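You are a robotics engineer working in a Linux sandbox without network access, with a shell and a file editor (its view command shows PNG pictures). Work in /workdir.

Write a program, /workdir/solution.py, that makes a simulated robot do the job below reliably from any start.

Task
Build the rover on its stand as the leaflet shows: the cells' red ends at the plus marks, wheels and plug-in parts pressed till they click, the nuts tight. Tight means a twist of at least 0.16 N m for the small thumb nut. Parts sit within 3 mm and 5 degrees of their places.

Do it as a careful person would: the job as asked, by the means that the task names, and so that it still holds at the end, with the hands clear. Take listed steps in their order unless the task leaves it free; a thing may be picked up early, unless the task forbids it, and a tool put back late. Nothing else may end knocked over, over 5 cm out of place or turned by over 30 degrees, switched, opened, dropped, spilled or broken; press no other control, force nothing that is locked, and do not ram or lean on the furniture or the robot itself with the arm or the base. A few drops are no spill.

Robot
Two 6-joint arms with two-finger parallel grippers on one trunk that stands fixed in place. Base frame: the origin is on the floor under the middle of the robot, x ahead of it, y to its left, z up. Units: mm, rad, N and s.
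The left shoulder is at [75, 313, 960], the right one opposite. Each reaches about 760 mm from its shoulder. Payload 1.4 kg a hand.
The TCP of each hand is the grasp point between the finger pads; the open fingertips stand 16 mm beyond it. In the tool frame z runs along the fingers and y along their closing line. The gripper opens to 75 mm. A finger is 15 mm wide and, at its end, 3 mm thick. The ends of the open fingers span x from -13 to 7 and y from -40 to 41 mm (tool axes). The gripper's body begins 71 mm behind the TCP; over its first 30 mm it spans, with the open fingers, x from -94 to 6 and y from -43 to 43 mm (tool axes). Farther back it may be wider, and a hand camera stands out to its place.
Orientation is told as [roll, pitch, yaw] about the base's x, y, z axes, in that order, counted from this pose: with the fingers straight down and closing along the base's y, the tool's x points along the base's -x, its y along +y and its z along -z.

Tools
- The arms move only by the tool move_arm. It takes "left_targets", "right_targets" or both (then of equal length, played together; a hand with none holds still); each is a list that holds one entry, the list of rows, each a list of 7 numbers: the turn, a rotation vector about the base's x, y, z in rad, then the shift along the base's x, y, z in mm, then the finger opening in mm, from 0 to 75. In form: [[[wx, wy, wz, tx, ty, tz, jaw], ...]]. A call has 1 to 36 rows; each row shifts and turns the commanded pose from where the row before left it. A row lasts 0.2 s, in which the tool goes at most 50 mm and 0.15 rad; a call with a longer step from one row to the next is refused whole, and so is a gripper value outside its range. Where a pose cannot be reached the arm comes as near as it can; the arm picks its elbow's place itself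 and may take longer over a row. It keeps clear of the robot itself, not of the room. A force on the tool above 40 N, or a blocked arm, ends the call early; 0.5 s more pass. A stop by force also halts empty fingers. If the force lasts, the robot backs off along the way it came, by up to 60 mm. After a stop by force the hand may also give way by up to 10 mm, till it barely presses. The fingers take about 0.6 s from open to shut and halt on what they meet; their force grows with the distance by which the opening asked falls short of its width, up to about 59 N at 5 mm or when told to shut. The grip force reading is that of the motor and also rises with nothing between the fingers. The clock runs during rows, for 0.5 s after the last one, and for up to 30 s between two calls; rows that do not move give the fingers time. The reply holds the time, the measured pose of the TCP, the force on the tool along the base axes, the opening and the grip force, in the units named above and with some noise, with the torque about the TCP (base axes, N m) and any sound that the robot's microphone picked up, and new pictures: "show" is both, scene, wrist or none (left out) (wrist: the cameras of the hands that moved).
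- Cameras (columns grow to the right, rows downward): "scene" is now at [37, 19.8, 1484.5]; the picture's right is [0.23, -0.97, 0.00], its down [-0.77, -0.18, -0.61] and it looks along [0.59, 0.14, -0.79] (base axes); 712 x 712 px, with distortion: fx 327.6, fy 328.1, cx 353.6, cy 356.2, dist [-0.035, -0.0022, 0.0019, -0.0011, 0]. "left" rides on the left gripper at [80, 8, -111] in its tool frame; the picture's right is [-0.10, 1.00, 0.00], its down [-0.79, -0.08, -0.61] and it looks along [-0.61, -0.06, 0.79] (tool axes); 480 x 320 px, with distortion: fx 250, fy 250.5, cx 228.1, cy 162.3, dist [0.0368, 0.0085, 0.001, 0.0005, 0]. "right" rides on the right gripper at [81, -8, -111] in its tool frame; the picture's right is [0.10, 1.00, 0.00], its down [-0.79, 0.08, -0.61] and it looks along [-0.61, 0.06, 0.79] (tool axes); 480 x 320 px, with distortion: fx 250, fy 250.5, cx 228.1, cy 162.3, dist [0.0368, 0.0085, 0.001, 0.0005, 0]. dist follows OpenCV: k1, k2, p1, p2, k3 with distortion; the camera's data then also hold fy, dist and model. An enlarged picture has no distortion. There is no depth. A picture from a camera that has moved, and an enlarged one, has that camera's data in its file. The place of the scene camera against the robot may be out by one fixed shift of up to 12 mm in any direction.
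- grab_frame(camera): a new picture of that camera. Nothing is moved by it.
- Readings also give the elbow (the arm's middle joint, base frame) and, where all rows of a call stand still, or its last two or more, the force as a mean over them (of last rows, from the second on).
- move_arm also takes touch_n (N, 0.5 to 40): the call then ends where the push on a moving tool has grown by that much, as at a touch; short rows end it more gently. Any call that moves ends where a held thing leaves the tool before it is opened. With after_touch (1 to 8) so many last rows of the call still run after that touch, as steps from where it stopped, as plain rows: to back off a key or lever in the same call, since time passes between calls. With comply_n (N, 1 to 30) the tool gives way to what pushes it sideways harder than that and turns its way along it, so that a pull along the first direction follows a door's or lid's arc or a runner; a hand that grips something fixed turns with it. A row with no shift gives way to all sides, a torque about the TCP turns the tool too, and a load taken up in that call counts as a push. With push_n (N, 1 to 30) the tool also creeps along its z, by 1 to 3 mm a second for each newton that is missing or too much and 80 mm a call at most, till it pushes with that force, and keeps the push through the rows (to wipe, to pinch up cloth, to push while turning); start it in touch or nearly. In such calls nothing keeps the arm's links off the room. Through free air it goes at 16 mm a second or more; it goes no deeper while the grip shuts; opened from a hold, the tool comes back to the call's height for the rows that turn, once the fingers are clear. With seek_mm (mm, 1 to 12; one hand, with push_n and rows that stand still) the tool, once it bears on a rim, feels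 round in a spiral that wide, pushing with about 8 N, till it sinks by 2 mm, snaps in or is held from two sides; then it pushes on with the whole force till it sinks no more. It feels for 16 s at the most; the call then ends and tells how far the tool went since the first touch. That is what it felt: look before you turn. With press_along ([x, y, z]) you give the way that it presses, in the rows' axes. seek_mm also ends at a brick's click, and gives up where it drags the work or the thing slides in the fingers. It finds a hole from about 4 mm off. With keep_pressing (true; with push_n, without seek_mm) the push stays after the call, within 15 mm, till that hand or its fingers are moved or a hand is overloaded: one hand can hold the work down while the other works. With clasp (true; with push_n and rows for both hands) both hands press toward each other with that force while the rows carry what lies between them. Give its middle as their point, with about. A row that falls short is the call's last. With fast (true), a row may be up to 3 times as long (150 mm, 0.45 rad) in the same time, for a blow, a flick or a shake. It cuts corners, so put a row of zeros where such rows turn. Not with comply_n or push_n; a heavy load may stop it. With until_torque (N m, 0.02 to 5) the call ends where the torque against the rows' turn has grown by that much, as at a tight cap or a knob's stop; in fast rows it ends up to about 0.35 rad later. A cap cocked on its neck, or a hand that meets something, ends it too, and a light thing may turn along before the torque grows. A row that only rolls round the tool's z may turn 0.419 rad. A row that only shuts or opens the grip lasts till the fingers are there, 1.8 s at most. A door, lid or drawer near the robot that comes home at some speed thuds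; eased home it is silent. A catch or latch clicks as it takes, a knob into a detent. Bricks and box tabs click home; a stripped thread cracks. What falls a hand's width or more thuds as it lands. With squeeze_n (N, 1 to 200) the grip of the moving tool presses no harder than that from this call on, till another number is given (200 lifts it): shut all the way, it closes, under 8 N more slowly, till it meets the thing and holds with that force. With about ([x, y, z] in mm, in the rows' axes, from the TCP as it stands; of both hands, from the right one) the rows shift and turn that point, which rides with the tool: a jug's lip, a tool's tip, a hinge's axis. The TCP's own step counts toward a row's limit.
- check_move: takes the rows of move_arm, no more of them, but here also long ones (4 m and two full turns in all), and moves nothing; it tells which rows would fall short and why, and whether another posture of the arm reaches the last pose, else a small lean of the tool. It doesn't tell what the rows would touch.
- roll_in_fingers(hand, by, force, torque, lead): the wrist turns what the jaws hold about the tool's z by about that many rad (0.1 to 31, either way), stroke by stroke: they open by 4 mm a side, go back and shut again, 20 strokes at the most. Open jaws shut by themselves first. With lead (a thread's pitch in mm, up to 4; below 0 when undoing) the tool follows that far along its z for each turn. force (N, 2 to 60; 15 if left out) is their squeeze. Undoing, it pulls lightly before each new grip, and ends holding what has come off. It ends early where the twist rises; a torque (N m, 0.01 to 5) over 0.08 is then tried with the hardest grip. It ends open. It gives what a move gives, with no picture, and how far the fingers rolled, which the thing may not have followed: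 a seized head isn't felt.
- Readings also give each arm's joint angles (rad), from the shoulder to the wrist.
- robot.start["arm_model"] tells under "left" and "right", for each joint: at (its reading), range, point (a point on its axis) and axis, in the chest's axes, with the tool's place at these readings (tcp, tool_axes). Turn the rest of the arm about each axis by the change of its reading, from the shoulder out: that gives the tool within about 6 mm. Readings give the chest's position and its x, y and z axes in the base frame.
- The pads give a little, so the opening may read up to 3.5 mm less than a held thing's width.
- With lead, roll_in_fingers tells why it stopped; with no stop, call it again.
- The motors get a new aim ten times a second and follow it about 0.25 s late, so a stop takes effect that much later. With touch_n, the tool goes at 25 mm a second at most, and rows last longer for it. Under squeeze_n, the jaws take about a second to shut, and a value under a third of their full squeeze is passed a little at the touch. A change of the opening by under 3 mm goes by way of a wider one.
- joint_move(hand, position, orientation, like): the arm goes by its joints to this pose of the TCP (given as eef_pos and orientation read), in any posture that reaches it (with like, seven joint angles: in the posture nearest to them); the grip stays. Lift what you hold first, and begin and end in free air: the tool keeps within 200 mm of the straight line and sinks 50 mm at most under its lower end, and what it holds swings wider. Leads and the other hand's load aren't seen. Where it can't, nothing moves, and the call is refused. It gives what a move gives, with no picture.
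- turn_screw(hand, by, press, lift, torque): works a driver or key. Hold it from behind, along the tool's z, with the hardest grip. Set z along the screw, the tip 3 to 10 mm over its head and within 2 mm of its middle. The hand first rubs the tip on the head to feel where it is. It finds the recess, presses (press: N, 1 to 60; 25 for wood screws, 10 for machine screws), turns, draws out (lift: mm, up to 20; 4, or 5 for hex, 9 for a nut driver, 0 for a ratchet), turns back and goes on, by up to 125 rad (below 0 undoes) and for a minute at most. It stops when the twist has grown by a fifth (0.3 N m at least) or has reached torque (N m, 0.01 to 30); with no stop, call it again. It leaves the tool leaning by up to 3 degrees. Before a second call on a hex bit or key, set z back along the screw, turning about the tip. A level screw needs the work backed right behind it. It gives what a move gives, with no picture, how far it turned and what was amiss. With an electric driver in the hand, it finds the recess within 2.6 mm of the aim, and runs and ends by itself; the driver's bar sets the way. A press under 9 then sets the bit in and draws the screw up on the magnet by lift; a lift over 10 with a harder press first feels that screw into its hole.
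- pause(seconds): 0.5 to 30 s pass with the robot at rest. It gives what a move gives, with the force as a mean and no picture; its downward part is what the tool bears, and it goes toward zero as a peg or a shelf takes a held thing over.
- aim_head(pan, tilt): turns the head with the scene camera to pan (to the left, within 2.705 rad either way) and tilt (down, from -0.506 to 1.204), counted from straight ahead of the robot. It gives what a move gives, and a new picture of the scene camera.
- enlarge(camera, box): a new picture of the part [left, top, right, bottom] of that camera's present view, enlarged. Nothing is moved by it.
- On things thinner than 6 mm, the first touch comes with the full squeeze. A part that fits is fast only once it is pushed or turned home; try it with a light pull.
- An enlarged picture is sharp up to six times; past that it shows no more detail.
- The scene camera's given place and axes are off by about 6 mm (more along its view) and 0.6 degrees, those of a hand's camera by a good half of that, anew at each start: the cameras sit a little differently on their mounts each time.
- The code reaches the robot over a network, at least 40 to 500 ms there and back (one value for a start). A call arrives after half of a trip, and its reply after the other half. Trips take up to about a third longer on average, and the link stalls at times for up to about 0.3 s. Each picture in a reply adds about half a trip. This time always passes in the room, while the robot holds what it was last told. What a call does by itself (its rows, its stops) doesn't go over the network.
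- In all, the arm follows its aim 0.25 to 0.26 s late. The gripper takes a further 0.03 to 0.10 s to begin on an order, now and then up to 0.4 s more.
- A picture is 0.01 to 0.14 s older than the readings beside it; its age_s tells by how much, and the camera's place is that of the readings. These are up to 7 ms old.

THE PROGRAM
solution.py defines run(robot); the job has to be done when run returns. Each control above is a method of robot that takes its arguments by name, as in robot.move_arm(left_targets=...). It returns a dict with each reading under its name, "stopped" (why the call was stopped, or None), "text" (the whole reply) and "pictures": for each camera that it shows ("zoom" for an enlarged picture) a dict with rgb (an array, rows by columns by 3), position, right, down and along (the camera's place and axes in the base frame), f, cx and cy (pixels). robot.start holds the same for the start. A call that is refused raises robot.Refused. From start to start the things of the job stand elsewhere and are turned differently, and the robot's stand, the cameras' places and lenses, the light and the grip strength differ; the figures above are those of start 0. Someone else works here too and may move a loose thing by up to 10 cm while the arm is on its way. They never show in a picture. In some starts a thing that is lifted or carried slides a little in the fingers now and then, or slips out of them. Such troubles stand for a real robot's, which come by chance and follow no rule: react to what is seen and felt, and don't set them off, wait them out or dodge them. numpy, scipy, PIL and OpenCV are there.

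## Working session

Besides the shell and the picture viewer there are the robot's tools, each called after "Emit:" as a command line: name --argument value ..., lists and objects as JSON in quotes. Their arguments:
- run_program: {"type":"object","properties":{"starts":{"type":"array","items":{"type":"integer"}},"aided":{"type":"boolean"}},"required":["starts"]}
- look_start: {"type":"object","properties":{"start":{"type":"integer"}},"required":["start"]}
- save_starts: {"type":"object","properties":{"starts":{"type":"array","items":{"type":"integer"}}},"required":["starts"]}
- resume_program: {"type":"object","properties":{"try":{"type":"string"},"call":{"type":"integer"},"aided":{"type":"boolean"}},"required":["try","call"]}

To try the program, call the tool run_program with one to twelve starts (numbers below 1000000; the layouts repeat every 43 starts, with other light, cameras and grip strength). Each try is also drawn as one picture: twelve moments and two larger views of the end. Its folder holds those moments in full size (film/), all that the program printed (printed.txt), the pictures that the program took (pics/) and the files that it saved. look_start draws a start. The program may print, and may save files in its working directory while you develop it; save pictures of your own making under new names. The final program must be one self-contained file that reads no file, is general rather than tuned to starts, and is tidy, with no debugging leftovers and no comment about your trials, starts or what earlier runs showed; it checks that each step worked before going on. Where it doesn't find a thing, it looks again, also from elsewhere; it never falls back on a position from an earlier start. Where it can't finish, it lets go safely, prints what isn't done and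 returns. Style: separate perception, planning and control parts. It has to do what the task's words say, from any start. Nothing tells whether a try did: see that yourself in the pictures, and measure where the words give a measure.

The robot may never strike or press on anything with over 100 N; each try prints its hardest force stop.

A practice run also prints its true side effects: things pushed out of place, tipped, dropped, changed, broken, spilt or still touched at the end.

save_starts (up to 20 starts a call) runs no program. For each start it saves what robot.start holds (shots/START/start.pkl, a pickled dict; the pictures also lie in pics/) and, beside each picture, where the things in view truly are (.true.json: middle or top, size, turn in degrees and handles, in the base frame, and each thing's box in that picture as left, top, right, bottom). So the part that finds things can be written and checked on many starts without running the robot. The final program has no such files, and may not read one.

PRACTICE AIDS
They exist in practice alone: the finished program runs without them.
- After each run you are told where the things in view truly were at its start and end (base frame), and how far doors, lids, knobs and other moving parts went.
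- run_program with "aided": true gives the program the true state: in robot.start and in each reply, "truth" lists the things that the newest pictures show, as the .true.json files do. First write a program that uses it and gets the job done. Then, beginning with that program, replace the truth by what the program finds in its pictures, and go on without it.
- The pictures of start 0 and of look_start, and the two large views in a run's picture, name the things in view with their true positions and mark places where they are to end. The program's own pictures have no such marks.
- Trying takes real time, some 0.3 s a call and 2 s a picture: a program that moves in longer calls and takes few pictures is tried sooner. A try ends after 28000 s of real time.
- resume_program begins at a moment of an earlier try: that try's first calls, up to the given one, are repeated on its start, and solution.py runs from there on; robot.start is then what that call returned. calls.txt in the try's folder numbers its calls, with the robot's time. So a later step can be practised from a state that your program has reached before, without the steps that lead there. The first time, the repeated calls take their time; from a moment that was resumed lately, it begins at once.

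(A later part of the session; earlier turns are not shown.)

```bash
cd /workdir; cat src/g_plan.py
```

```text
from f_eyes import *


# ======================================================================
# Planning: which hand takes a part, how, and along which way
# ======================================================================

def lattice(corners, pace):
    """Points that cover a quadrilateral."""
    a, b, c, d = np.asarray(corners, float)
    u, v = (np.linspace(0, 1, int(max(length(p), length(q)) / pace) + 2) for p, q in ((b - a, c - d), (d - a, c - b)))
    u, v = u[:, None, None], v[None, :, None]
    return ((1 - u) * (1 - v) * a + u * (1 - v) * b + u * v * c + (1 - u) * v * d).reshape(-1, 3)


def block_skin(x0, x1, y0, y1, z0, z1, pace):
    ring = [(x0, y0), (x1, y0), (x1, y1), (x0, y1)]
    sides = [[(*a, z0), (*b, z0), (*b, z1), (*a, z1)] for a, b in zip(ring, ring[1:] + ring[:1])]
    return np.vstack([lattice(face, pace) for face in sides + [[(*p, z1) for p in ring]]])


@functools.cache
def hand_skin():
    """Points on the shut hand, how each moves as the jaws open, and the gap that it should keep from things."""
    finger = np.vstack([lattice([(a[1], a[k], a[0]), (a[2], a[k], a[0]), (b[2], b[k], b[0]), (b[1], b[k], b[0])], 5 if b[0] > -20 else 12)
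                        for a, b in zip(FINGER_SECTIONS, FINGER_SECTIONS[1:]) for k in (3, 4)])
    rigid = np.vstack([block_skin(-94, 6, -43, 43, -100, -70, 16), block_skin(-94, 25, -50, 50, -200, -105, 30),
                       block_skin(20, 96, -24, 24, -135, -97, 16)])
    points = np.vstack([finger, finger * [1, -1, 1], rigid])
    opening = np.repeat([0.5, -0.5, 0], [len(finger), len(finger), len(rigid)])[:, None] * Y
    return points, opening, np.interp(-points[:, 2], [-10, 70], [2.5, 8])


def hand_points(opening):
    points, slide, _ = hand_skin()
    return points + slide * np.asarray(opening)[..., None, None]


class Terrain:
    """A map of the heights on the bench, in cells of 1 mm."""

    GAPS, HALF = (0, 1, 2, 3, 5, 8, 16), np.array([340, 620])

    def __init__(self, bench, without=()):
        self.corner = bench.chassis.pose[:2, 3] - self.HALF
        heights = np.full(2 * self.HALF, bench.level, np.float32)
        for body in bench.bodies([bench.mat, *without]) + bench.obstacles:
            points, planes = apply(body.pose, body.shape.points), body.shape.planes @ inverse(body.pose)
            for (a, b), (c, d) in zip(body.shape.point_ranges, body.shape.face_ranges):
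                self.raise_to(heights, points[a:b], planes[c:d])
        self.maps = {}
        for gap in range(self.GAPS[-1] + 1):
            if gap in self.GAPS:
                self.maps[gap] = heights
            heights = cv2.dilate(heights, cv2.getStructuringElement(cv2.MORPH_RECT if gap % 2 else cv2.MORPH_CROSS, (3, 3)))

    def raise_to(self, heights, points, planes):
        """Raise the map to the upper side of a convex solid."""
        flat = points[:, :2] - self.corner
        low, high = (np.clip(v, 0, heights.shape).astype(int) for v in (flat.min(axis=0), flat.max(axis=0) + 2))
        if np.all(high > low):
            inside = cv2.fillConvexPoly(np.zeros(high - low, np.uint8), cv2.convexHull(np.int32((flat - low)[:, ::-1] * 16)), 1, shift=4)
            x, y = (np.arange(a, b) + c for a, b, c in zip(low, high, self.corner))
            top = np.full(inside.shape, points[:, 2].max())
            for a, b, c, d in planes[planes[:, 2] > 0.2]:
                top = np.minimum(top, -(a * x[:, None] + b * y + d) / c)
            window = heights[low[0]:high[0], low[1]:high[1]]
            np.maximum(window, top, out=window, where=inside > 0, casting="unsafe")

    def heights(self, points, gap):
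        """The greatest heights within a gap round some points."""
        x, y = (np.clip((points[..., k] - self.corner[k] + 0.5).astype(int), 0, 2 * self.HALF[k] - 1) for k in (0, 1))
        return self.maps[gap][x, y]

    def clearance(self, points):
        """How far, up to 8 mm, each point is from the things on the bench."""
        clear = np.full(points.shape[:-1], 8.0)
        near = points[..., 2] < self.heights(points, 8) + 8
        close = points[near]
        clear[near] = np.max([np.minimum(gap, close[:, 2] - self.heights(close, gap)) for gap in self.GAPS[:-1]], axis=0)
        return clear

    def headroom(self, points):
        """How far some points stand above all that is near them."""
        return (points[..., 2] - self.heights(points, 16)).min(axis=-1)


class Grasps:
    """Ways to hold a kind of part: the tool's pose in the part's frame, the width and a cost for each.

    turns are the turns that map the part onto itself; those that turn it over cost a little.
    """

    def __init__(self, kind, tools, widths, costs):
        self.tools, self.widths, self.costs = np.array(tools), np.array(widths), np.array(costs)
        spins = [np.eye(3)] if kind.axis is None else [turn(kind.axis * a) for a in np.radians(np.arange(0, 360, 10))]
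        self.turns = np.array([pose(axes=twin @ spin) for twin in kind.twins for spin in spins])
        self.turn_costs = (0 if kind is SPACER else 0.8) * (np.arange(len(self.turns)) >= len(spins))


@functools.cache
def grasps_of(kind):
    """All the grasps in which the fingers meet a part only with their pads."""
    found, shape = [], kind.shape
    for point, closing, width, cost in kind.pinches:
        skin = hand_points(width + 1.5)
        skin = skin[skin[:, 2] > -110]
        lengthwise = kind.axis is not None and abs(closing @ kind.axis) > 0.9
        start = -X if closing[2] > 0.9 else unit(np.cross(closing, np.cross(closing, Z)))
        pitches = np.radians(np.arange(-45, 46, 15) if lengthwise else np.arange(0, 360, 7.5))
        signs = (1, -1) if kind.axis is None or lengthwise else (1,)
        for pitch, sign, (bite, loss) in itertools.product(pitches, signs, kind.bites):
            along = turn(closing * pitch) @ start
            tool = pose(point - bite * along, np.c_[np.cross(sign * closing, along), sign * closing, along])
            points = apply(tool, skin)
            points = points[np.linalg.norm(points - kind.middle, axis=1) < kind.radius + 1]
            depth = np.maximum.reduceat(points @ shape.planes[:, :3].T + shape.planes[:, 3], [a for a, _ in shape.face_ranges], axis=1)
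            if depth.min(initial=1) > 0.2:
                found.append((tool, width, cost + loss))
    return Grasps(kind, *zip(*found))


def posture_costs(arm, tools, entry=Z):
    """Best are joints far from their stops, fingers that point down and close level, and a camera that looks down past the robot."""
    costs = np.full(tools.shape[:-2], np.inf)
    downward = (tools[..., 2, 2] < -0.5) & (np.abs(tools[..., 2, 1]) < 0.65)
    T = tools[downward]
    away = T.copy()
    away[:, :3, 3] += 20 * entry + 45 * Z
    q = arm.calibration.joints(T)
    margin = np.minimum(arm.margin(q), arm.margin(arm.calibration.joints(away)))
    view, place, to_camera = -(T[:, 2, :3] @ arm.mount[:3, 2]), T[:, :3, 3], T[:, :3, :3] @ arm.mount[:3, 3]
    passing = place + to_camera * np.clip((PLATE_TOP - place[:, 2:]) / np.maximum(to_camera[:, 2:], 1), 0, 1)
    hidden = np.clip((PLATE_FRONT + 25 - passing[:, 0]) / 15, 0, 1) * (np.abs(passing[:, 1]) < PLATE_SIDE)
    cost = (0.6 * np.maximum(0.16 / np.maximum(margin, 0.03) - 1, 0) + 4 * np.maximum(q[:, 2] - 2.5, 0) + 1.5 * (1 + T[:, 2, 2])
            + 6 * T[:, 2, 1] ** 2 + 4.5 * np.maximum(0.6 - view, 0) + 3 * hidden)
    for tool, loss in arm.shunned:
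        unlike = (3 - np.sum(T[:, :3, :3] * tool[:3, :3], axis=(1, 2))) / 0.1 + np.sum((place - tool[:3, 3]) ** 2, axis=1) / 20 ** 2
        cost += loss * np.exp(-unlike)
    costs[downward] = np.where(margin > 0.03, cost, np.inf)
    return costs


def crowding(tools, openings, terrain):
    """A cost for how near the hand comes to things at each of some poses; the robot keeps a wide-open hand off its plate."""
    costs = np.zeros(len(tools))
    for k in range(0, len(tools), 100):
        turns, places = np.swapaxes(tools[k:k + 100, :3, :3], 1, 2), tools[k:k + 100, None, :3, 3]
        share = (terrain.clearance(hand_points(openings[k:k + 100]) @ turns + places) / hand_skin()[2]).min(axis=1, initial=1)
        costs[k:k + 100] = np.where(share > 0.3, 6 * (1 - share) ** 2, np.inf)
        if places[..., 0].min() < PLATE_FRONT + 150:
            x, y, z = np.moveaxis(hand_points(WIDEST_JAW) @ turns + places, -1, 0)
            beside = (z > PLATE_BOTTOM - 8) & (z < PLATE_TOP - 20) & (np.abs(y) < PLATE_SIDE + 10)
            costs[k:k + 100] += 0.25 * (beside * (PLATE_FRONT + 20 - x)).max(axis=1, initial=0)
    return costs


class Stance:
    """The best way for one arm to have each grasp on a part at one pose.

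    It is worked out lazily: costs holds lower bounds until work_out has been called for a grasp.
    plays: by how much the fingers may open beyond the part's width, each with a cost.
    """

    TAKING, RELEASING = ((12, 0.0), (8, 0.2), (5, 0.6)), ((14, 0.0), (8.4, 0.05), (5.6, 0.2), (3.5, 0.6))

    def __init__(self, arm, grasps, at, terrain, entry=Z, releasing=False):
        self.arm, self.grasps, self.terrain, self.entry = arm, grasps, terrain, entry
        self.plays = self.RELEASING if releasing else self.TAKING
        self.turned = at @ grasps.turns
        self.postures = posture_costs(arm, self.turned[None] @ grasps.tools[:, None], entry) + grasps.turn_costs
        self.costs = self.postures.min(axis=1)
        self.done = ~np.isfinite(self.costs)
        self.spins, self.openings = np.zeros(len(self.costs), int), np.zeros(len(self.costs))

    def work_out(self, chosen):
        chosen = chosen[~self.done[chosen]]
        self.costs[chosen], self.done[chosen] = np.inf, True
        for spins, (play, loss) in itertools.product(np.argsort(self.postures[chosen], axis=1).T, self.plays):
            hopeful = self.postures[chosen, spins] + loss < self.costs[chosen] - 0.1
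            if hopeful.any():
                k, spin = chosen[hopeful], spins[hopeful]
                opening = np.minimum(self.grasps.widths[k] + play, WIDEST_JAW)
                costs = self.postures[k, spin] + loss + crowding(self.turned[spin] @ self.grasps.tools[k], opening, self.terrain)
                better = costs < self.costs[k]
                self.costs[k[better]], self.openings[k[better]], self.spins[k[better]] = costs[better], opening[better], spin[better]


def cheapest(stances):
    """The cost and the number of the grasp that serves best in all of some stances."""
    while True:
        costs = stances[0].grasps.costs + sum(s.costs for s in stances)
        order = np.argsort(costs)
        if not np.isfinite(costs[order[0]]) or all(s.done[order[0]] for s in stances):
            return costs[order[0]], order[0]
        for stance in stances:
            stance.work_out(order[~stance.done[order] & np.isfinite(costs[order])][:12])


class Carry:
    """The cheapest way to take a part from one pose to another with one grasp, given a stance for each arm at both."""

    def __init__(self, takes, leaves):
        (self.cost, k), take, leave = min(((cheapest(pair), *pair) for pair in zip(takes, leaves)), key=lambda c: c[0][0])
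        self.arm, self.entry, self.grasp, self.width = take.arm, leave.entry, take.grasps.tools[k], take.grasps.widths[k]
        self.start, self.opening, self.take_cost = take.turned[take.spins[k]], take.openings[k], take.costs[k]
        self.goal, self.release = leave.turned[leave.spins[k]], leave.openings[k]
        self.part = self.seat = None

    def tool(self, way, aside=(0, 0), spin=0.0):
        """The tool's pose when the part is some way short of its goal, and maybe a little aside and spun."""
        across = unit(X - self.entry * self.entry[0])
        shift = way * self.entry + aside[0] * across + aside[1] * np.cross(self.entry, across)
        return nudged(self.goal, np.r_[spin * self.entry, shift]) @ inverse(self.arm.hold)

    def bearing(self, way, force, aside=(0, 0), spin=0.0):
        """The aim with which the part, if it is held up at that pose, is pressed toward its goal."""
        tool = self.tool(way, aside, spin)
        return self.arm.bearing(tool, (tool @ self.arm.hold)[:3, 3], -force * self.entry)

    def gentle_force(self):
        return 6.0 / self.arm.softness(self.goal[:3, 3], self.entry)

    def shun(self, loss):
        self.arm.shunned += [(self.start @ self.grasp, loss), (self.goal @ self.grasp, loss)]

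    def way_left(self):
        return (self.arm.pose @ self.arm.hold - self.goal)[:3, 3] @ self.entry


class Stroke:
    """The best clockwise turn that an arm can give a nut on its post with one of some grasps.

    drift is by how much the arm's reckoning has strayed from the post at the end of the turn.
    """

    STEP, LONGEST, OPENING = np.radians(5), 32, 32.0

    def __init__(self, arm, at, tools, losses, terrain):
        spins = np.array([at @ pose(axes=rot_z(-a)) for a in np.arange(72) * self.STEP])
        tools, losses = tools[(at @ tools)[:, 2, 2] < -0.5], losses[(at @ tools)[:, 2, 2] < -0.5]
        T = spins[None] @ tools[:, None]
        costs = posture_costs(arm, T)
        open_ = costs < 3.5
        cramped = crowding(T[open_], np.full(open_.sum(), self.OPENING), terrain)
        costs[open_] += np.where(cramped < 1.5, cramped, np.inf)
        costs[~open_] = np.inf
        worst = np.maximum.accumulate([np.roll(costs, -n, axis=1) for n in range(self.LONGEST + 1)])
        totals = 0.5 * worst + losses[:, None] + 30 / (np.arange(self.LONGEST + 1)[:, None, None] + 0.5)
        self.arm, self.cost, self.drift = arm, totals.min(initial=np.inf), np.zeros(3)
        if np.isfinite(self.cost):
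            n, k, spin = np.unravel_index(totals.argmin(), totals.shape)
            self.angle, self.start, self.grasp = n * self.STEP, spins[spin], tools[k]

    def tool(self, angle, height):
        """The tool's pose when it has turned by an angle, with the nut at some height over its seat."""
        return shifted(self.start, height * Z + self.drift * angle / self.angle) @ pose(axes=rot_z(-angle)) @ self.grasp

    def height(self, nut):
        return (nut.pose - self.start)[2, 3]

    def path(self, angles, heights, pace, force=0.0):
        n = int(abs(angles[1] - angles[0]) / pace) + 1
        return [self.arm.bearing(self.tool(*at), self.start[:3, 3], -force * Z)
                for at in np.linspace(*np.transpose([angles, heights]), n + 1)[1:]]


class Planner:
    """Chooses the next carry for a seat: straight there if it can, else to a better place on the bench."""

    REGRASP = 4.0

    def __init__(self, bench, arms):
        self.bench, self.arms = bench, arms

    def stances(self, kind, at, terrain, **options):
        return [Stance(arm, grasps_of(kind), at, terrain, **options) for arm in self.arms]

    def next_carry(self, seat):
        kind, chassis = seat.kind, self.bench.chassis.pose
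        parts = self.bench.loose(kind)
        seats = [s for s in STEPS[STEPS.index(seat):] if s.kind is kind and self.bench.mounted(s) is None][:len(parts)]
        takes = [self.stances(kind, p.pose, Terrain(self.bench, [p])) for p in parts]
        terrain = Terrain(self.bench, parts)
        leaves = [self.stances(kind, chassis @ s.pose, terrain, entry=chassis[:3, :3] @ s.entry, releasing=True) for s in seats]
        carries = [[Carry(take, leave) for take in takes] for leave in leaves]
        order = min(itertools.permutations(range(len(parts)), len(seats)), key=lambda order: 0.01 * self.way(parts[order[0]], seat)
                    * (kind is not SPACER) + sum(min(row[k].cost, 12) for row, k in zip(carries, order)))
        k = next((k for k in order if self.way(parts[k], seat) < 15), order[0])
        carry = carries[0][k]
        carry.seat = seat
        least = min(cheapest([s])[0] for s in leaves[0]) + min(cheapest([s])[0] for s in takes[k])
        if not np.isfinite(least):
            raise Trouble(f"no hand can get at the {kind.name} or its place")
        if carry.cost > least + self.REGRASP:
            carry = min(carry, self.detour(parts[k], takes[k], leaves[0]), key=lambda c: c.cost)
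        if not np.isfinite(carry.cost):
            raise Trouble(f"no way is found to bring the {kind.name} to its place")
        carry.part = parts[k]
        return carry

    def way(self, part, seat):
        return length(part.pose[:3, 3] - (self.bench.chassis.pose @ seat.pose)[:3, 3])

    def free_places(self, part, terrain):
        """Level places with room round them, in easy reach of the left, both or the right arm."""
        bench, room = self.bench, part.kind.radius + 14
        x0, y0 = bench.chassis.pose[:2, 3]
        spots = np.array([(x, y, 0) for x in np.arange(bench.front + room + 10, x0 + 130, 10) for y in np.arange(y0 - 480, y0 + 480, 10)])
        ring = np.array([(r * np.cos(a), r * np.sin(a), 0) for r in np.linspace(0, room, 5) for a in np.arange(12) * np.pi / 6])
        heights = terrain.heights(spots[:, None] + ring, 5)
        spots[:, 2] = heights.max(axis=1)
        spots = spots[(np.ptp(heights, axis=1) < 1) & (spots[:, 2] < bench.level + BOARD_HEIGHT + 1)]
        cramped = np.clip(terrain.heights(spots[:, None] + 3 * ring, 16) - spots[:, 2:], 0, 40).mean(axis=1)
        return [spots[np.argmin(np.hypot(spots[:, 0] - 400, spots[:, 1] - y) + 8 * cramped)] for y in (260, 0, -260)] if len(spots) else []

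    def resting_poses(self, part, terrain):
        """Poses in which a part can be put down at the free places."""
        kind = part.kind
        for place, rest in itertools.product(self.free_places(part, terrain), resting_turns(kind)):
            upright = kind.axis is not None and abs(rest[2] @ kind.axis) > 0.99
            if rest[2, 2] > 0.99 or kind is SPACER or part.pose[2, 2] < 0.8:
                for yaw in [0] if upright else np.radians(np.arange(0, 360 if len(kind.twins) == 1 else 180, 45)):
                    axes = rot_z(yaw) @ rest
                    yield pose(place - axes @ kind.middle - Z * ((kind.shape.points - kind.middle) @ axes[2]).min(), axes)

    def detour(self, part, takes, leaves):
        """The first carry of the cheapest chain that rests the part once or twice on its way."""
        terrain = Terrain(self.bench, [part])
        stops = [self.stances(part.kind, at, terrain) for at in self.resting_poses(part, terrain)]
        carries = [Carry(takes, stop) for stop in stops]
        onward = np.array([Carry(stop, leaves).cost for stop in stops])
        totals = np.array([c.cost for c in carries]) + self.REGRASP + onward
        for k in np.argsort([c.cost for c in carries])[:8]:
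            for later in np.argsort(onward)[:6]:
                ends = carries[k].cost + 2 * self.REGRASP + onward[later]
                if ends < totals.min():
                    totals[k] = min(totals[k], ends + Carry(stops[k], stops[later]).cost)
        for carry, total in zip(carries, totals):
            carry.cost = total
        return min(carries, key=lambda c: c.cost, default=Carry(takes, leaves))

    def confirm(self, carry):
        """Tell whether a carry is still good, now that its part has been seen from near."""
        part = carry.part
        tool = part.pose @ carry.grasp
        cost = posture_costs(carry.arm, tool[None]) + crowding(tool[None], np.array([carry.opening]), Terrain(self.bench, [part]))
        return is_near(tool, carry.start @ carry.grasp, 15, 17) and cost[0] < carry.take_cost + 1.5

    def in_place(self, part, seat):
        """Tell whether a part that need not click lies in a seat already."""
        goal = self.bench.chassis.pose @ seat.pose
        return not seat.kind.push and is_near(turned_like(part.kind, part.pose, goal), goal, 2, 4)

    def held(self, arm):
        return Grasps(arm.load.kind, [inverse(arm.hold)], [arm.held_width + 0.5], [0])

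    def adjust(self, carry):
        """Bring a carry into line with how its part sits in the fingers; tell whether it can still be done."""
        arm = carry.arm
        stance = Stance(arm, self.held(arm), carry.goal, Terrain(self.bench, [arm.load]), carry.entry, releasing=True)
        if np.isfinite(cheapest([stance])[0]):
            carry.goal, carry.release = stance.turned[stance.spins[0]], stance.openings[0]
            return True
        return is_near(carry.tool(0), carry.goal @ carry.grasp, 3.5, 4)

    def set_down(self, carry):
        """Turn a carry into one that rests its part on the bench; tell whether a place is found."""
        arm = carry.arm
        terrain = Terrain(self.bench, [arm.load])
        stances = [Stance(arm, self.held(arm), at, terrain) for at in self.resting_poses(arm.load, terrain)]
        stance = min(stances, key=lambda s: cheapest([s])[0], default=None)
        if stance is None or not np.isfinite(stance.costs[0]):
            return False
        carry.seat, carry.entry, carry.goal, carry.release = None, Z, stance.turned[stance.spins[0]], stance.openings[0]
        return True

    def first_turn(self, carry):
        """Spin the goal of a nut so that the hand can go on to turn it; returns the angle by which it can."""
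        arm = carry.arm
        over = pose(axes=NUT.twins[int(carry.goal[2, 2] < 0)])
        stroke = Stroke(arm, self.bench.chassis.pose @ carry.seat.pose, inverse(arm.hold @ over)[None], np.zeros(1),
                        Terrain(self.bench, [arm.load]))
        if not np.isfinite(stroke.cost):
            return 0.0
        carry.goal = stroke.start @ over
        return stroke.angle

    def stroke(self, nut):
        at, terrain, grasps = self.bench.chassis.pose @ nut.seat.pose, Terrain(self.bench, [nut]), grasps_of(NUT)
        firm = grasps.costs < 0.8
        stroke = min((Stroke(arm, at, grasps.tools[firm], grasps.costs[firm], terrain) for arm in self.arms), key=lambda s: s.cost)
        if not np.isfinite(stroke.cost) or stroke.angle < 0.3:
            raise Trouble("no hand can turn the nut")
        return stroke

    def practice_postures(self, arm):
        """Unlike postures over the bench, each with an opening, in which an arm can learn its errors."""
        side = -arm.linkage.sign
        for x, y, z, roll, pitch, opening in ((-130, 90, 130, 0, 0.15, 75), (-60, 170, 110, 0.9, 0.1, 45), (-70, 60, 90, -0.7, 0.45, 30)):
            place = self.bench.chassis.pose[:3, 3] + (x, side * y, z)
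            out = place[:2] - arm.linkage.base[:2]
            axes = rot_z(np.arctan2(out[1], out[0])) @ rot_y(np.pi - pitch) @ rot_z(side * roll)
            while arm.margin(arm.calibration.joints(pose(place, axes))) < 0.1 and length(place[:2] - arm.linkage.base[:2]) > 300:
                place[:2] -= 10 * unit(out)
            yield arm.calibration.joints(pose(place, axes)), opening

    def lookouts(self, near):
        """Arms and tool poses from which the hands' cameras cover the bench, beginning near some place."""
        middle, terrain = np.r_[self.bench.chassis.pose[:2, 3], self.bench.level], Terrain(self.bench)
        places = [middle + (x, y, 0) for x in (-90, 90) for y in (-400, -200, 0, 200, 400)]
        axes = [pose(axes=rot_z(yaw) @ rot_y(np.pi + lean) @ rot_z(roll))
                for yaw, lean, roll in itertools.product(np.arange(12) * np.pi / 6, (0, 0.3, 0.6), np.arange(12) * np.pi / 6)]
        for place in sorted(places, key=lambda p: length((p - near)[:2])):
            rated = []
            for arm in self.arms:
                tools = pose(place) @ np.array(axes) @ pose(-apply(arm.mount, (0, -50, 250)))
                costs = posture_costs(arm, tools) + 3 * tools[:, 2, :3] @ arm.mount[:3, 2]
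                rated += [(costs[k], arm, tools[k]) for k in np.argsort(costs)[:40]
                          if np.isfinite(costs[k]) and terrain.headroom(apply(tools[k], hand_points(WIDEST_JAW))) > 25]
            if rated:
                yield min(rated, key=lambda r: r[0])[1:]


def parking(arm):
    return arm.linkage.joints(pose((230, -480 * arm.linkage.sign, 1020), rot_y(np.pi)))


def carried_points(arm, opening=None):
    """Points on the hand and on what it holds, in the tool frame."""
    points = hand_points(arm.width if opening is None else opening)
    return points if arm.load is None else np.vstack([points, apply(arm.hold, arm.load.shape.points)])


def above(arm, tool, terrain, least, room=18):
    """A pose at least some way over a tool pose, at which the hand and its load stand clear of the bench."""
    for rise in np.arange(least, least + 100, 4):
        lifted = shifted(tool, rise * Z)
        if terrain.headroom(apply(lifted, carried_points(arm))) > room:
            return lifted
    return shifted(tool, (least + 30) * Z)


def route(arm, goal, terrain):
    """Joint angles that lead to a posture over everything on the bench."""
    points, best = carried_points(arm, max(arm.width, arm.jaw)), None
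    for lift, fold in ((0, 0), (0.05, 0), (0.1, 0), (0.17, 0.03), (0.26, 0.08), (0.4, 0.25), (0.6, 0.5)):
        up = np.array([0, -lift, fold, 0, 0, 0])
        path = arm.sweep(arm.q + up) + arm.sweep(goal + up, arm.q + up) + arm.sweep(goal, goal + up) if lift else arm.sweep(goal)
        room = np.array([terrain.headroom(apply(arm.calibration.tool(q), points)) for q in [arm.q] + path])
        steps = np.arange(len(room))
        wanted = np.minimum(np.minimum(room[0] - 3 + 5 * steps, room[-1] - 3 + 5 * steps[::-1]), 35)
        shortfall = np.max(wanted - room)
        if best is None or shortfall < best[0]:
            best = shortfall, path, room.min() - min(room[0], room[-1], 8)
        if shortfall <= 0:
            break
    if best[2] < -4:
        raise Trouble("no free way is found for the arm")
    return best[1]


def way_up(tool):
    """Straight up or, close to the robot's plate, up and away from that."""
    return unit(Z + X * np.clip((PLATE_FRONT + 62 - tool[0, 3]) / 30, 0, 1))


def way_out(tool):
    """The direction nearest to the way up in which open fingers slide off a part."""
    up, closing = way_up(tool), tool[:3, 1]
    return unit(up - (up @ closing) * closing)
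```

```bash
cd /workdir; cat src/e_arm.py src/f_eyes.py
```

```text
from d_bench import *


# ======================================================================
# The arms: kinematics, and what the hand cameras teach about their errors
# ======================================================================

class Linkage:
    """The six joints of one arm, as its motors reckon them."""

    SHOULDER, UPPER_ARM, FOREARM, WRIST, TOOL = 20.0, 264.0, (-60.0, 0, 245.0), 74.0, (44.0, 0, 166.3)

    def __init__(self, start, name):
        model = start["arm_model"][name]
        self.sign = 1 if name == "right" else -1
        self.ranges = np.array([r for r in model["range"] if r[1] > r[0]])
        self.base = np.array(start["chest position"]) + [*model["point"][0][:2], 0]

    def chain(self, q):
        """The tool's pose, and a point on each joint's axis with that axis."""
        place, R, points, axes = self.base, np.eye(3), [], []
        for angle, axis, link in zip(q, (self.sign * Z, Y, Y, Y, self.sign * X, Y),
                                     (self.SHOULDER * X, self.UPPER_ARM * Z, self.FOREARM, self.WRIST * Z, 0 * Z, 0 * Z)):
            points.append(place)
            axes.append(R @ axis)
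            R = R @ (rot_x if axis[0] else rot_y if axis[1] else rot_z)(angle * axis.sum())
            place = place + R @ link
        R = R @ rot_x(-self.sign * np.pi / 2)
        return pose(place + R @ self.TOOL, R), np.array(points), np.array(axes)

    def tool(self, q):
        return self.chain(q)[0]

    def joints(self, T):
        """The joint angles for one pose or an array of them; a pose out of reach gives a straight elbow."""
        s, R = self.sign, T[..., :3, :3]
        x, y, z = np.moveaxis(T[..., :3, 3] - R @ self.TOOL - self.base, -1, 0)
        swing = np.arctan2(y, x)
        M = R @ rot_x(s * np.pi / 2)
        c, n = np.cos(swing)[..., None], np.sin(swing)[..., None]
        outward, sideways = c * M[..., 0, :] + n * M[..., 1, :], c * M[..., 1, :] - n * M[..., 0, :]
        slope = np.arctan2(s * outward[..., 1], s * M[..., 2, 1]) % (2 * np.pi)
        out, up = np.hypot(x, y) - self.SHOULDER - self.WRIST * np.sin(slope), z - self.WRIST * np.cos(slope)
        a, b = self.UPPER_ARM, length(self.FOREARM)
        bend = np.arccos(np.clip((out ** 2 + up ** 2 - a * a - b * b) / (2 * a * b), -1, 1))
        lift = np.arctan2(out, up) - np.arctan2(b * np.sin(bend), a + b * np.cos(bend))
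        elbow = bend + self.straight_elbow()
        return np.stack([s * swing, lift, elbow, slope - lift - elbow, np.arccos(np.clip(sideways[..., 1], -1, 1)),
                         np.arctan2(s * sideways[..., 0], -s * sideways[..., 2])], axis=-1)

    def straight_elbow(self):
        return np.arctan2(-self.FOREARM[0], self.FOREARM[2])


class Calibration:
    """A Kalman filter for where the tool truly is on the bench, given the motors' angles.

    Its state: joint offsets, the joints' sag per N m, the base's turn and shift, and a local turn and
    shift of the tool, which fades as the tool moves on.
    """

    OFFSET, SAG, BASE, LOCAL = (slice(k, k + 6) for k in (0, 6, 12, 18))
    DEVIATION = np.r_[np.radians([0.8, 0.8, 0.8, 2.5, 2.5, 2.8, 0.2, 0.2, 0.2, 1, 1, 1, 0.7, 0.7, 0.7]), 10, 10, 12,
                      np.radians([0.25] * 3), [1.2] * 3]
    MASSES = np.array([0, 0.8, 0.6, 0.4, 0.4, 1.0])

    def __init__(self, linkage):
        self.linkage, self.last = linkage, None
        self.state, self.doubt = np.zeros(24), np.diag(self.DEVIATION ** 2)

    def loads(self, q):
        """The torque of the arm's weight about each joint."""
        T, points, axes = self.linkage.chain(q)
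        middles = (points + np.vstack([points[1:], T[:3, 3]])) / 2
        return np.array([np.cross(self.MASSES[j:] @ (middles[j:] - points[j]), -9.81e-3 * Z) @ axes[j] for j in range(6)])

    def bent(self, q):
        return self.state[self.OFFSET] + self.state[self.SAG] * self.loads(q)

    def base(self):
        return nudged(pose(self.linkage.base), self.state[self.BASE]) @ pose(-self.linkage.base)

    def tool(self, q):
        return nudged(self.base() @ self.linkage.tool(q + self.bent(q)), self.state[self.LOCAL])

    def joints(self, T):
        """The motor angles that bring the tool to one pose, or to each of an array of poses."""
        T = np.array(T)
        T[..., :3, :3] = turn(-self.state[self.LOCAL][:3]) @ T[..., :3, :3]
        T[..., :3, 3] -= self.state[self.LOCAL][3:]
        q = self.linkage.joints(inverse(self.base()) @ T)
        if q.ndim == 1:
            return q - self.bent(q - self.bent(q))
        return q - self.bent(np.array([0, 0.6, 1.2, 1.1, 1.57, 0]))

    def arrive(self, q):
        """Let the local error fade by the way that the tool has come."""
        T = self.linkage.tool(q)
        if self.last is not None:
            step = difference(T, self.last)
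            fade = np.ones(24)
            fade[self.LOCAL] = np.exp(-(length(step[3:]) + 200 * length(step[:3]) + 8) / 200)
            self.state = self.state * fade
            self.doubt = self.doubt * np.outer(fade, fade) + np.diag((1 - fade ** 2) * self.DEVIATION ** 2)
        self.last = T

    def loosen(self, times):
        """Allow for a local error some times larger than is usual."""
        self.doubt[self.LOCAL, self.LOCAL] += np.diag((times * self.DEVIATION[self.LOCAL]) ** 2)

    def effects(self, q, place):
        """How each number of the state turns and shifts a frame that the tool carries at a place."""
        T, points, axes = self.linkage.chain(q + self.bent(q))
        base = self.base()
        points, axes = apply(base, points), axes @ base[:3, :3].T
        joints = np.c_[axes, np.cross(axes, place - points)].T
        rigid = [np.block([[np.eye(3), np.zeros((3, 3))], [np.cross(np.eye(3), place - about).T, np.eye(3)]])
                 for about in (points[0], apply(base, T[:3, 3]))]
        return np.hstack([joints, joints * self.loads(q), *rigid])

    def spread(self, q, place):
        effects = self.effects(q, place)
        return effects @ self.doubt @ effects.T

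    def learn(self, q, mount, seen, doubt):
        """Take in where a fit, begun from this filter's own guess, has found the camera."""
        before, prior = self.state.copy(), self.doubt
        for _ in range(3):
            camera = self.tool(q) @ mount
            effects = self.effects(q, camera[:3, 3])
            expected = effects @ prior @ effects.T
            gain = prior @ effects.T @ np.linalg.inv(expected)
            self.state = before + gain @ (difference(seen, camera) + effects @ (self.state - before))
        gained = np.linalg.inv(doubt) - np.linalg.inv(expected) + np.diag([1e2] * 3 + [1e-3] * 3)
        noise = 3 * np.linalg.inv(gained) + spread(0.1, 0.3)
        self.doubt = prior - prior @ effects.T @ np.linalg.inv(expected + noise) @ effects @ prior


# ======================================================================
# Control: moving an arm against the friction in its joints
# ======================================================================

class Slip(Exception):
    """A part has slipped in the fingers or out of them."""


class Arm:
    """One arm with its gripper. Poses are true poses of the tool on the bench.

    load is the part that it holds, and hold that part's pose in the tool frame. Friction lets each joint trail
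    its aim by up to a play; aim is reckoned from the rows sent and drawn toward what the readings tell.
    shunned lists tool poses that have not worked, each with a cost.
    """

    PLAY = np.array([2.6, 7.5, 3.0, 3.2, 3.4, 2.7]) / 1000
    STIFFNESS = np.array([80, 80, 80, 10, 10, 10]) * 1000.0
    LONGEST_CALL = 36

    def __init__(self, robot, name):
        self.robot, self.name = robot, name
        self.linkage = Linkage(robot.start, name)
        self.calibration = Calibration(self.linkage)
        self.load = self.hold = self.held_width = self.halt = None
        self.jaw, self.sounds, self.shunned = WIDEST_JAW, [], []
        self.read(robot.start)
        self.aim = self.target = self.q
        self.unsure = 3.0
        self.mount = inverse(self.linkage.tool(self.q)) @ View(robot.start["pictures"][name]).reported

    def read(self, reply):
        self.sounds += re.findall(r"\w+", " ".join(re.findall(r"heard:(.*)", reply["text"])))
        if self.name + "_eef_pos" in reply:
            axes = Rotation.from_euler("xyz", reply[self.name + "_orientation"]).as_matrix() @ np.diag([-1.0, 1, -1])
            self.q = self.linkage.joints(pose(reply[self.name + "_eef_pos"], axes))
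            self.width = reply[self.name + "_gripper_width"]

    @property
    def pose(self):
        return self.calibration.tool(self.q)

    def stops(self):
        """The least and the greatest motor angles; a joint's offset brings one of its stops nearer."""
        offsets = self.calibration.state[Calibration.OFFSET]
        return self.linkage.ranges[:, 0] - np.minimum(offsets, 0), self.linkage.ranges[:, 1] - np.maximum(offsets, 0)

    def within_reach(self, q):
        low, high = self.stops()
        low[2] = self.linkage.straight_elbow() + 0.14
        return np.clip(q, low + 0.012, high - 0.012)

    def margin(self, q):
        """How far, in rad, a posture keeps from the joints' stops and, in like measure, from singular postures."""
        low, high = self.stops()
        spare = (Linkage.UPPER_ARM + length(Linkage.FOREARM)) * (1 - np.cos((q[..., 2] - self.linkage.straight_elbow()) / 2))
        return np.min([np.minimum(q - low, high - q).min(axis=-1), spare / 130, (np.sin(q[..., 4]) - 0.35) / 2], axis=0)

    def levers(self, q, point, way):
        """The torque in each joint, in N mm, for each newton that the hand exerts at a point."""
        return way @ self.calibration.effects(q, point)[3:, :6]

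    def bearing(self, tool, point, force):
        """The aim with which the arm, if it is held up at a tool pose, exerts a force at a point and nothing else."""
        q = self.calibration.joints(tool)
        return q + self.levers(q, point, force) / self.STIFFNESS

    def softness(self, point, way):
        """By how many millimetres the hand gives at a point for each newton."""
        return np.sum(self.levers(self.q, point, way) ** 2 / self.STIFFNESS)

    def send(self, rows, **options):
        """Play some rows; tell whether they ran to their end, and else note why not in halt."""
        for k in range(0, len(rows), self.LONGEST_CALL):
            call = [[float(v) for v in (*row, self.jaw)] for row in rows[k:k + self.LONGEST_CALL]]
            reply = self.robot.move_arm(**{self.name + "_targets": [call]}, show="none", **options)
            self.read(reply)
            self.halt = reply["stopped"] or ("the pose is out of reach" if "out of reach" in reply["text"] else None)
            if self.halt:
                self.aim, self.unsure = self.q, 3.0
            if self.load is not None and self.width < self.held_width - 5:
                self.aim, self.unsure = self.q, 3.0
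                raise Slip(f"the {self.load.kind.name} has slipped")
            if self.halt:
                return False
        return True

    def follow(self, path, pause=0, rest=0, free=True, **options):
        """Lead the joints through a path, each one's aim ahead of it by its play, with still rows before and after."""
        path, rows = np.array([self.q, *map(self.within_reach, path)]), []
        leads = self.PLAY * np.tanh((path - path[np.maximum(np.arange(len(path)) - 4, 0)]) / 0.002)
        last, self.target = self.linkage.tool(self.aim), path[-1]
        for q in (path + leads)[1:]:
            aim = self.linkage.tool(q)
            step = difference(aim, last)
            n = int(max(length(step[:3]) / 0.147, length(step[3:]) / 48)) + 1
            rows += [step / n] * n
            last, self.aim = aim, q
        if not self.send([np.zeros(6)] * pause + rows + [np.zeros(6)] * rest, **options):
            return False
        self.unsure += 0.1 + 4 * length(self.q - path[0])
        if free:
            self.take_stock()
        return True

    def take_stock(self):
        """In free air, the way by which the arm has missed its target tells how its aim lies."""
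        self.aim = self.aim + (self.q - self.target) * self.unsure / (1 + self.unsure)
        self.unsure /= 1 + self.unsure

    def move(self, path, **options):
        """Follow a path that has to run to its end."""
        if not self.follow(path, **options):
            raise Trouble(f"the {self.name} arm was stopped: {self.halt}")

    def line(self, goal, pace, start=None):
        """Joint angles along the straight way to a pose, pace mm apart."""
        start = self.pose if start is None else start
        step = difference(goal, start)
        n = int(max(length(step[3:]), 150 * length(step[:3])) / pace) + 1
        return [self.calibration.joints(nudged(start, step * k / n)) for k in range(1, n + 1)]

    def sweep(self, goal, start=None):
        """Joint angles evenly spaced from one posture to another."""
        start = self.q if start is None else start
        n = int(np.max(np.abs(goal - start) * [13, 13, 9, 7, 7, 7])) + 1
        return list(np.linspace(start, goal, n + 1)[1:])

    def go(self, goal, pace, **options):
        self.move(self.line(goal, pace), **options)

    def settle(self, goal, way, within, tries=4):
        """Bring the tool near a pose in free air; a miss along one way counts for less."""
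        for _ in range(tries):
            miss = difference(goal, self.pose)
            if length(miss[3:] - 0.6 * way * (way @ miss[3:])) < within and length(miss[:3]) < 0.012:
                return
            self.go(goal, 5)

    def grip(self, opening, squeeze=200, rest=0):
        self.jaw = float(np.clip(opening, 0, WIDEST_JAW))
        self.send([np.zeros(6)] * (1 + rest), squeeze_n=squeeze)

    def can_reach(self, tools):
        """Ask the robot whether its own body lets the tool pass through some poses."""
        postures = [self.q] + [self.within_reach(self.calibration.joints(T)) for T in tools]
        path = [self.linkage.tool(q) for q in [*np.linspace(*postures[:2], 10), *postures[2:]]]
        rows = [[float(v) for v in (*difference(b, a), self.jaw)] for a, b in zip(path, path[1:])]
        text = self.robot.check_move(**{self.name + "_targets": [rows]})["text"]
        short = re.search(r"fall short: rows? ([\d, ]+)", text)
        return short is None or max(map(int, re.findall(r"\d+", short.group(1)))) < 9
from e_arm import *


# ======================================================================
# Perception: looking with the hands' cameras
# ======================================================================

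def spun_like(kind, at, like):
    """The pose of a part, spun about its axis if it is round, so that it comes nearest to another pose."""
    if kind.axis is None:
        return at
    tilt = Rotation.align_vectors([at[:3, :3] @ kind.axis], [like[:3, :3] @ kind.axis])[0].as_matrix()
    return pose(at[:3, 3], tilt @ like[:3, :3])


def turned_like(kind, at, like):
    """Of the poses in which a part fills the same space, the one that is nearest to another pose."""
    return min((spun_like(kind, at @ pose(axes=twin), like) for twin in kind.twins), key=lambda T: length(difference(T, like)[:3]))


def is_near(at, goal, way, degrees):
    miss = difference(at, goal)
    return length(miss[3:]) < way and length(miss[:3]) < np.radians(degrees)


def hand_bodies(arm, frame, riding, weight=0):
    """The fingers and the palm; frame is the tool's pose."""
    return [Body(FINGERS[s], frame @ pose((0, s * arm.width / 2, 0)), riding=riding, weight=weight)
            for s in (1, -1)] + [Body(PALM, frame, riding=riding, weight=0)]


class Sight:
    """What a hand's camera shows now, with an enlargement round one part. It also teaches the arm where it is."""

    def __init__(self, arm, bench, part=None):
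        self.arm, self.bench, self.part = arm, bench, part
        if arm.load is not None:
            arm.load.pose = arm.pose @ arm.hold
        self.views = [self.picture(arm.robot.grab_frame(camera=arm.name), arm.name)]
        if part is not None:
            self.enlarge(part)
        arm.calibration.arrive(arm.q)
        self.hand = hand_bodies(arm, inverse(arm.mount), True)
        self.sure = self.place_camera()
        self.camera = arm.pose @ arm.mount

    def picture(self, reply, name):
        self.arm.read(reply)
        return View(reply["pictures"][name])

    def enlarge(self, part):
        seen = apply(inverse(self.arm.pose @ self.arm.mount) @ part.pose, part.shape.points)
        pixels, size = self.views[0].pixels(seen), self.views[0].size
        span = size * np.clip(np.max((np.ptp(pixels, axis=0) + 50) / size), 0.33, 0.6)
        corner = np.clip((pixels.min(axis=0) + pixels.max(axis=0) - span) / 2, 0, size - span)
        reply = self.arm.robot.enlarge(camera=self.arm.name, box=[int(v) for v in (*corner, *(corner + span))])
        self.views[1:] = [self.picture(reply, "zoom")]

    def place_camera(self):
        """Fit the camera to the known things; tell whether they bear it out."""
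        arm, bench = self.arm, self.bench
        guess = arm.pose @ arm.mount
        bodies = [Body(b.shape, b.pose, weight=b.weight) for b in bench.fixtures()] + self.hand
        bodies += [Body(p.shape, p.pose, weight=0 if p is self.part or p.rough else 0.5) for p in bench.parts if p is not arm.load]
        if arm.load is not None:
            bodies.append(Body(arm.load.shape, inverse(arm.mount) @ arm.hold, riding=True, weight=0))
        for looseness in (0, 5):
            arm.calibration.loosen(looseness)
            expected = arm.calibration.spread(arm.q, guess[:3, 3])
            reach = 1.8 * self.views[0].f * np.sqrt(np.trace(expected[:3, :3]) + np.trace(expected[3:, 3:]) / 200 ** 2)
            coarse = Fit(self.views[:1], guess, expected, bodies)
            coarse.slide(np.clip(reach, 10, 45)).refine((16, 12, 6) if reach > 16 else (8, 4))
            fit = Fit(self.views, guess, expected, bodies)
            fit.eye.pose = coarse.camera
            fit.refine((5, 3, 2))
            if fit.eye.support > 0.45 and fit.eye.count > 40:
                note("  look", arm.name[0], difference(fit.camera, guess), fit.eye.support, fit.eye.count)
                arm.calibration.learn(arm.q, arm.mount, fit.camera, fit.eye.doubt)
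                return True
        note("  look FAILED", arm.name[0], difference(fit.camera, guess), fit.eye.support, fit.eye.count)
        return False

    def fit(self, at, freedom, reaches=(8, 4)):
        """The part's body, fitted from a pose within some freedom."""
        kind = self.part.kind
        body = Body(kind.shape, at, freedom)
        bodies = [body] + hiding(self.bench.bodies([self.part]), apply(at, kind.middle), 120) + self.hand
        fit = Fit(self.views, self.camera, None, bodies)
        Fit(self.views[:1], self.camera, None, bodies).refine(reaches)
        fit.refine((6, 4, 3, 2))
        body.pose = spun_like(kind, body.pose, at)
        return body

    def search(self):
        """A search in this view, for which the part in question is not on the bench."""
        bench = copy.copy(self.bench)
        bench.parts = [p for p in bench.parts if p is not self.part]
        return Search(self.views[0], self.camera, bench, self.hand)


class Eyes:
    """Keeps the bench, the held parts and the arms' calibrations up to date."""

    BACKDROP = Shape([box(-3000, 3000, -3000, 3000, 1000, 1001, (125, 120, 100), plain=True, shiny=True)])

    def __init__(self, robot):
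        self.survey = Survey(robot)
        self.bench, view = self.survey.run()
        Search(view, self.survey.camera, self.bench).complete()

    def review(self):
        """Go over the bench again with the head's camera."""
        view = self.survey.again(self.bench)
        Search(view, self.survey.camera, self.bench).complete()

    def look(self, arm, part=None):
        return Sight(arm, self.bench, part)

    def scan(self, arm):
        """Look with a hand's camera for the parts that the bench lacks."""
        sight = self.look(arm)
        if sight.sure:
            Search(sight.views[0], sight.camera, self.bench, sight.hand).complete()

    def find_mount(self, arm, doubt):
        """Tell from the fingers where the camera sits on the hand; returns the doubt that is left."""
        view = View(arm.robot.grab_frame(camera=arm.name)["pictures"][arm.name])
        bodies = hand_bodies(arm, np.eye(4), False, 1) + [Body(self.BACKDROP, arm.mount, weight=0)]
        fit = Fit([view], arm.mount, doubt, bodies).refine((20, 12, 6, 3))
        if fit.eye.support < 0.5:
            return doubt
        arm.mount = fit.camera
        return 2 * fit.eye.doubt

    def locate(self, arm, part):
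        """Note how a loose part lies, searching round its last place if need be."""
        sight = self.look(arm, part)
        readings = [(sight.fit(part.pose, part.freedom), part.level)]
        if part.rough or readings[0][0].support < 0.6:
            others = sight.search().candidates(part.kind, lambda place: length((place - part.middle)[:2]) < 140)[:5]
            if others and length(others[0].middle - part.middle) > 12:
                sight.enlarge(others[0])
            readings += [(sight.fit(p.pose, p.freedom), p.level) for p in others]
        body, level = max(readings, key=lambda r: r[0].support + 0.06 * r[1] + 0.03 * (r is readings[0]))
        note("locate", part.kind.name, difference(body.pose, part.pose), level, [round(r[0].support, 2) for r in readings], body.count)
        if body.support < (0.5 if part.rough else 0.4):
            self.bench.lose(part)
            raise Trouble(f"the {part.kind.name} is not where it was")
        part.pose, part.level, part.rough = turned_like(part.kind, body.pose, part.pose), level, False

    def see_grasped(self, arm, part):
        """Note how a part sits in the fingers that have just shut on it."""
        freedom = spread((1.5, 1.5, 2), (1.5, 1.5, 0.4)) if part.level else spread(4, 1.5)
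        body = self.look(arm, part).fit(part.pose, freedom)
        note("grasped", difference(body.pose, part.pose), body.support, body.count)
        if body.support > 0.3:
            part.pose = body.pose
        arm.load, arm.hold, arm.held_width = part, inverse(arm.pose) @ part.pose, arm.width

    def see_load(self, arm):
        """Note where the hand and its load are; the load may have slid or swung between the pads."""
        sight = self.look(arm, arm.load)
        if not sight.sure:
            raise Trouble(f"the {arm.name} hand's camera does not make out the bench")
        kind, at = arm.load.kind, arm.pose @ arm.hold
        body = sight.fit(at, spread(0.6, 0.35))
        change = difference(body.pose, at)
        if body.support < 0.6 or length(change[3:]) > 0.7 or length(change[:3]) > 0.025:
            pinch, freedom = apply(arm.pose, PINCH_POINT), spread((1.5, 8, 1.5), (3, 0.4, 3), arm.pose)
            swings = [pose(pinch, turn(arm.pose[:3, 1] * a)) @ pose(-pinch) for a in (0, -0.25, 0.25)[:1 if body.support > 0.6 else 3]]
            slid = max((sight.fit(swing @ at, freedom, (16, 8, 4)) for swing in swings), key=lambda b: b.support)
            note("  slid?", change, body.support, difference(slid.pose, at), slid.support)
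            if slid.support > body.support - 0.02:
                body = slid
        note("hold", difference(inverse(arm.pose) @ body.pose, arm.hold), body.support, body.count)
        if body.support < 0.3 and body.count > 30:
            raise Trouble(f"the {kind.name} is not made out in the fingers")
        arm.load.pose, arm.hold = body.pose, inverse(arm.pose) @ body.pose

    def see_left(self, arm, part):
        """Tell whether a part lies where the hand has left it."""
        body = self.look(arm, part).fit(part.pose, spread(1.5, (1, 1, 0.5)))
        note("left", difference(body.pose, part.pose), body.support, body.count)
        return body.support > 0.35 and is_near(body.pose, part.pose, 2.8, 4.5)

    def see_nut(self, arm, nut):
        """Note how high a nut stands on its post; tell whether it may be there."""
        body = self.look(arm, nut).fit(nut.pose, spread((1, 1, 0), (0.3, 0.3, 1.5)))
        note("nut", difference(body.pose, self.bench.chassis.pose @ nut.seat.pose)[3:], body.support)
        if body.support > 0.4:
            nut.pose = shifted(nut.pose, Z * (body.pose - nut.pose)[2, 3])
        return body.support > 0.25 or body.count < 30
```

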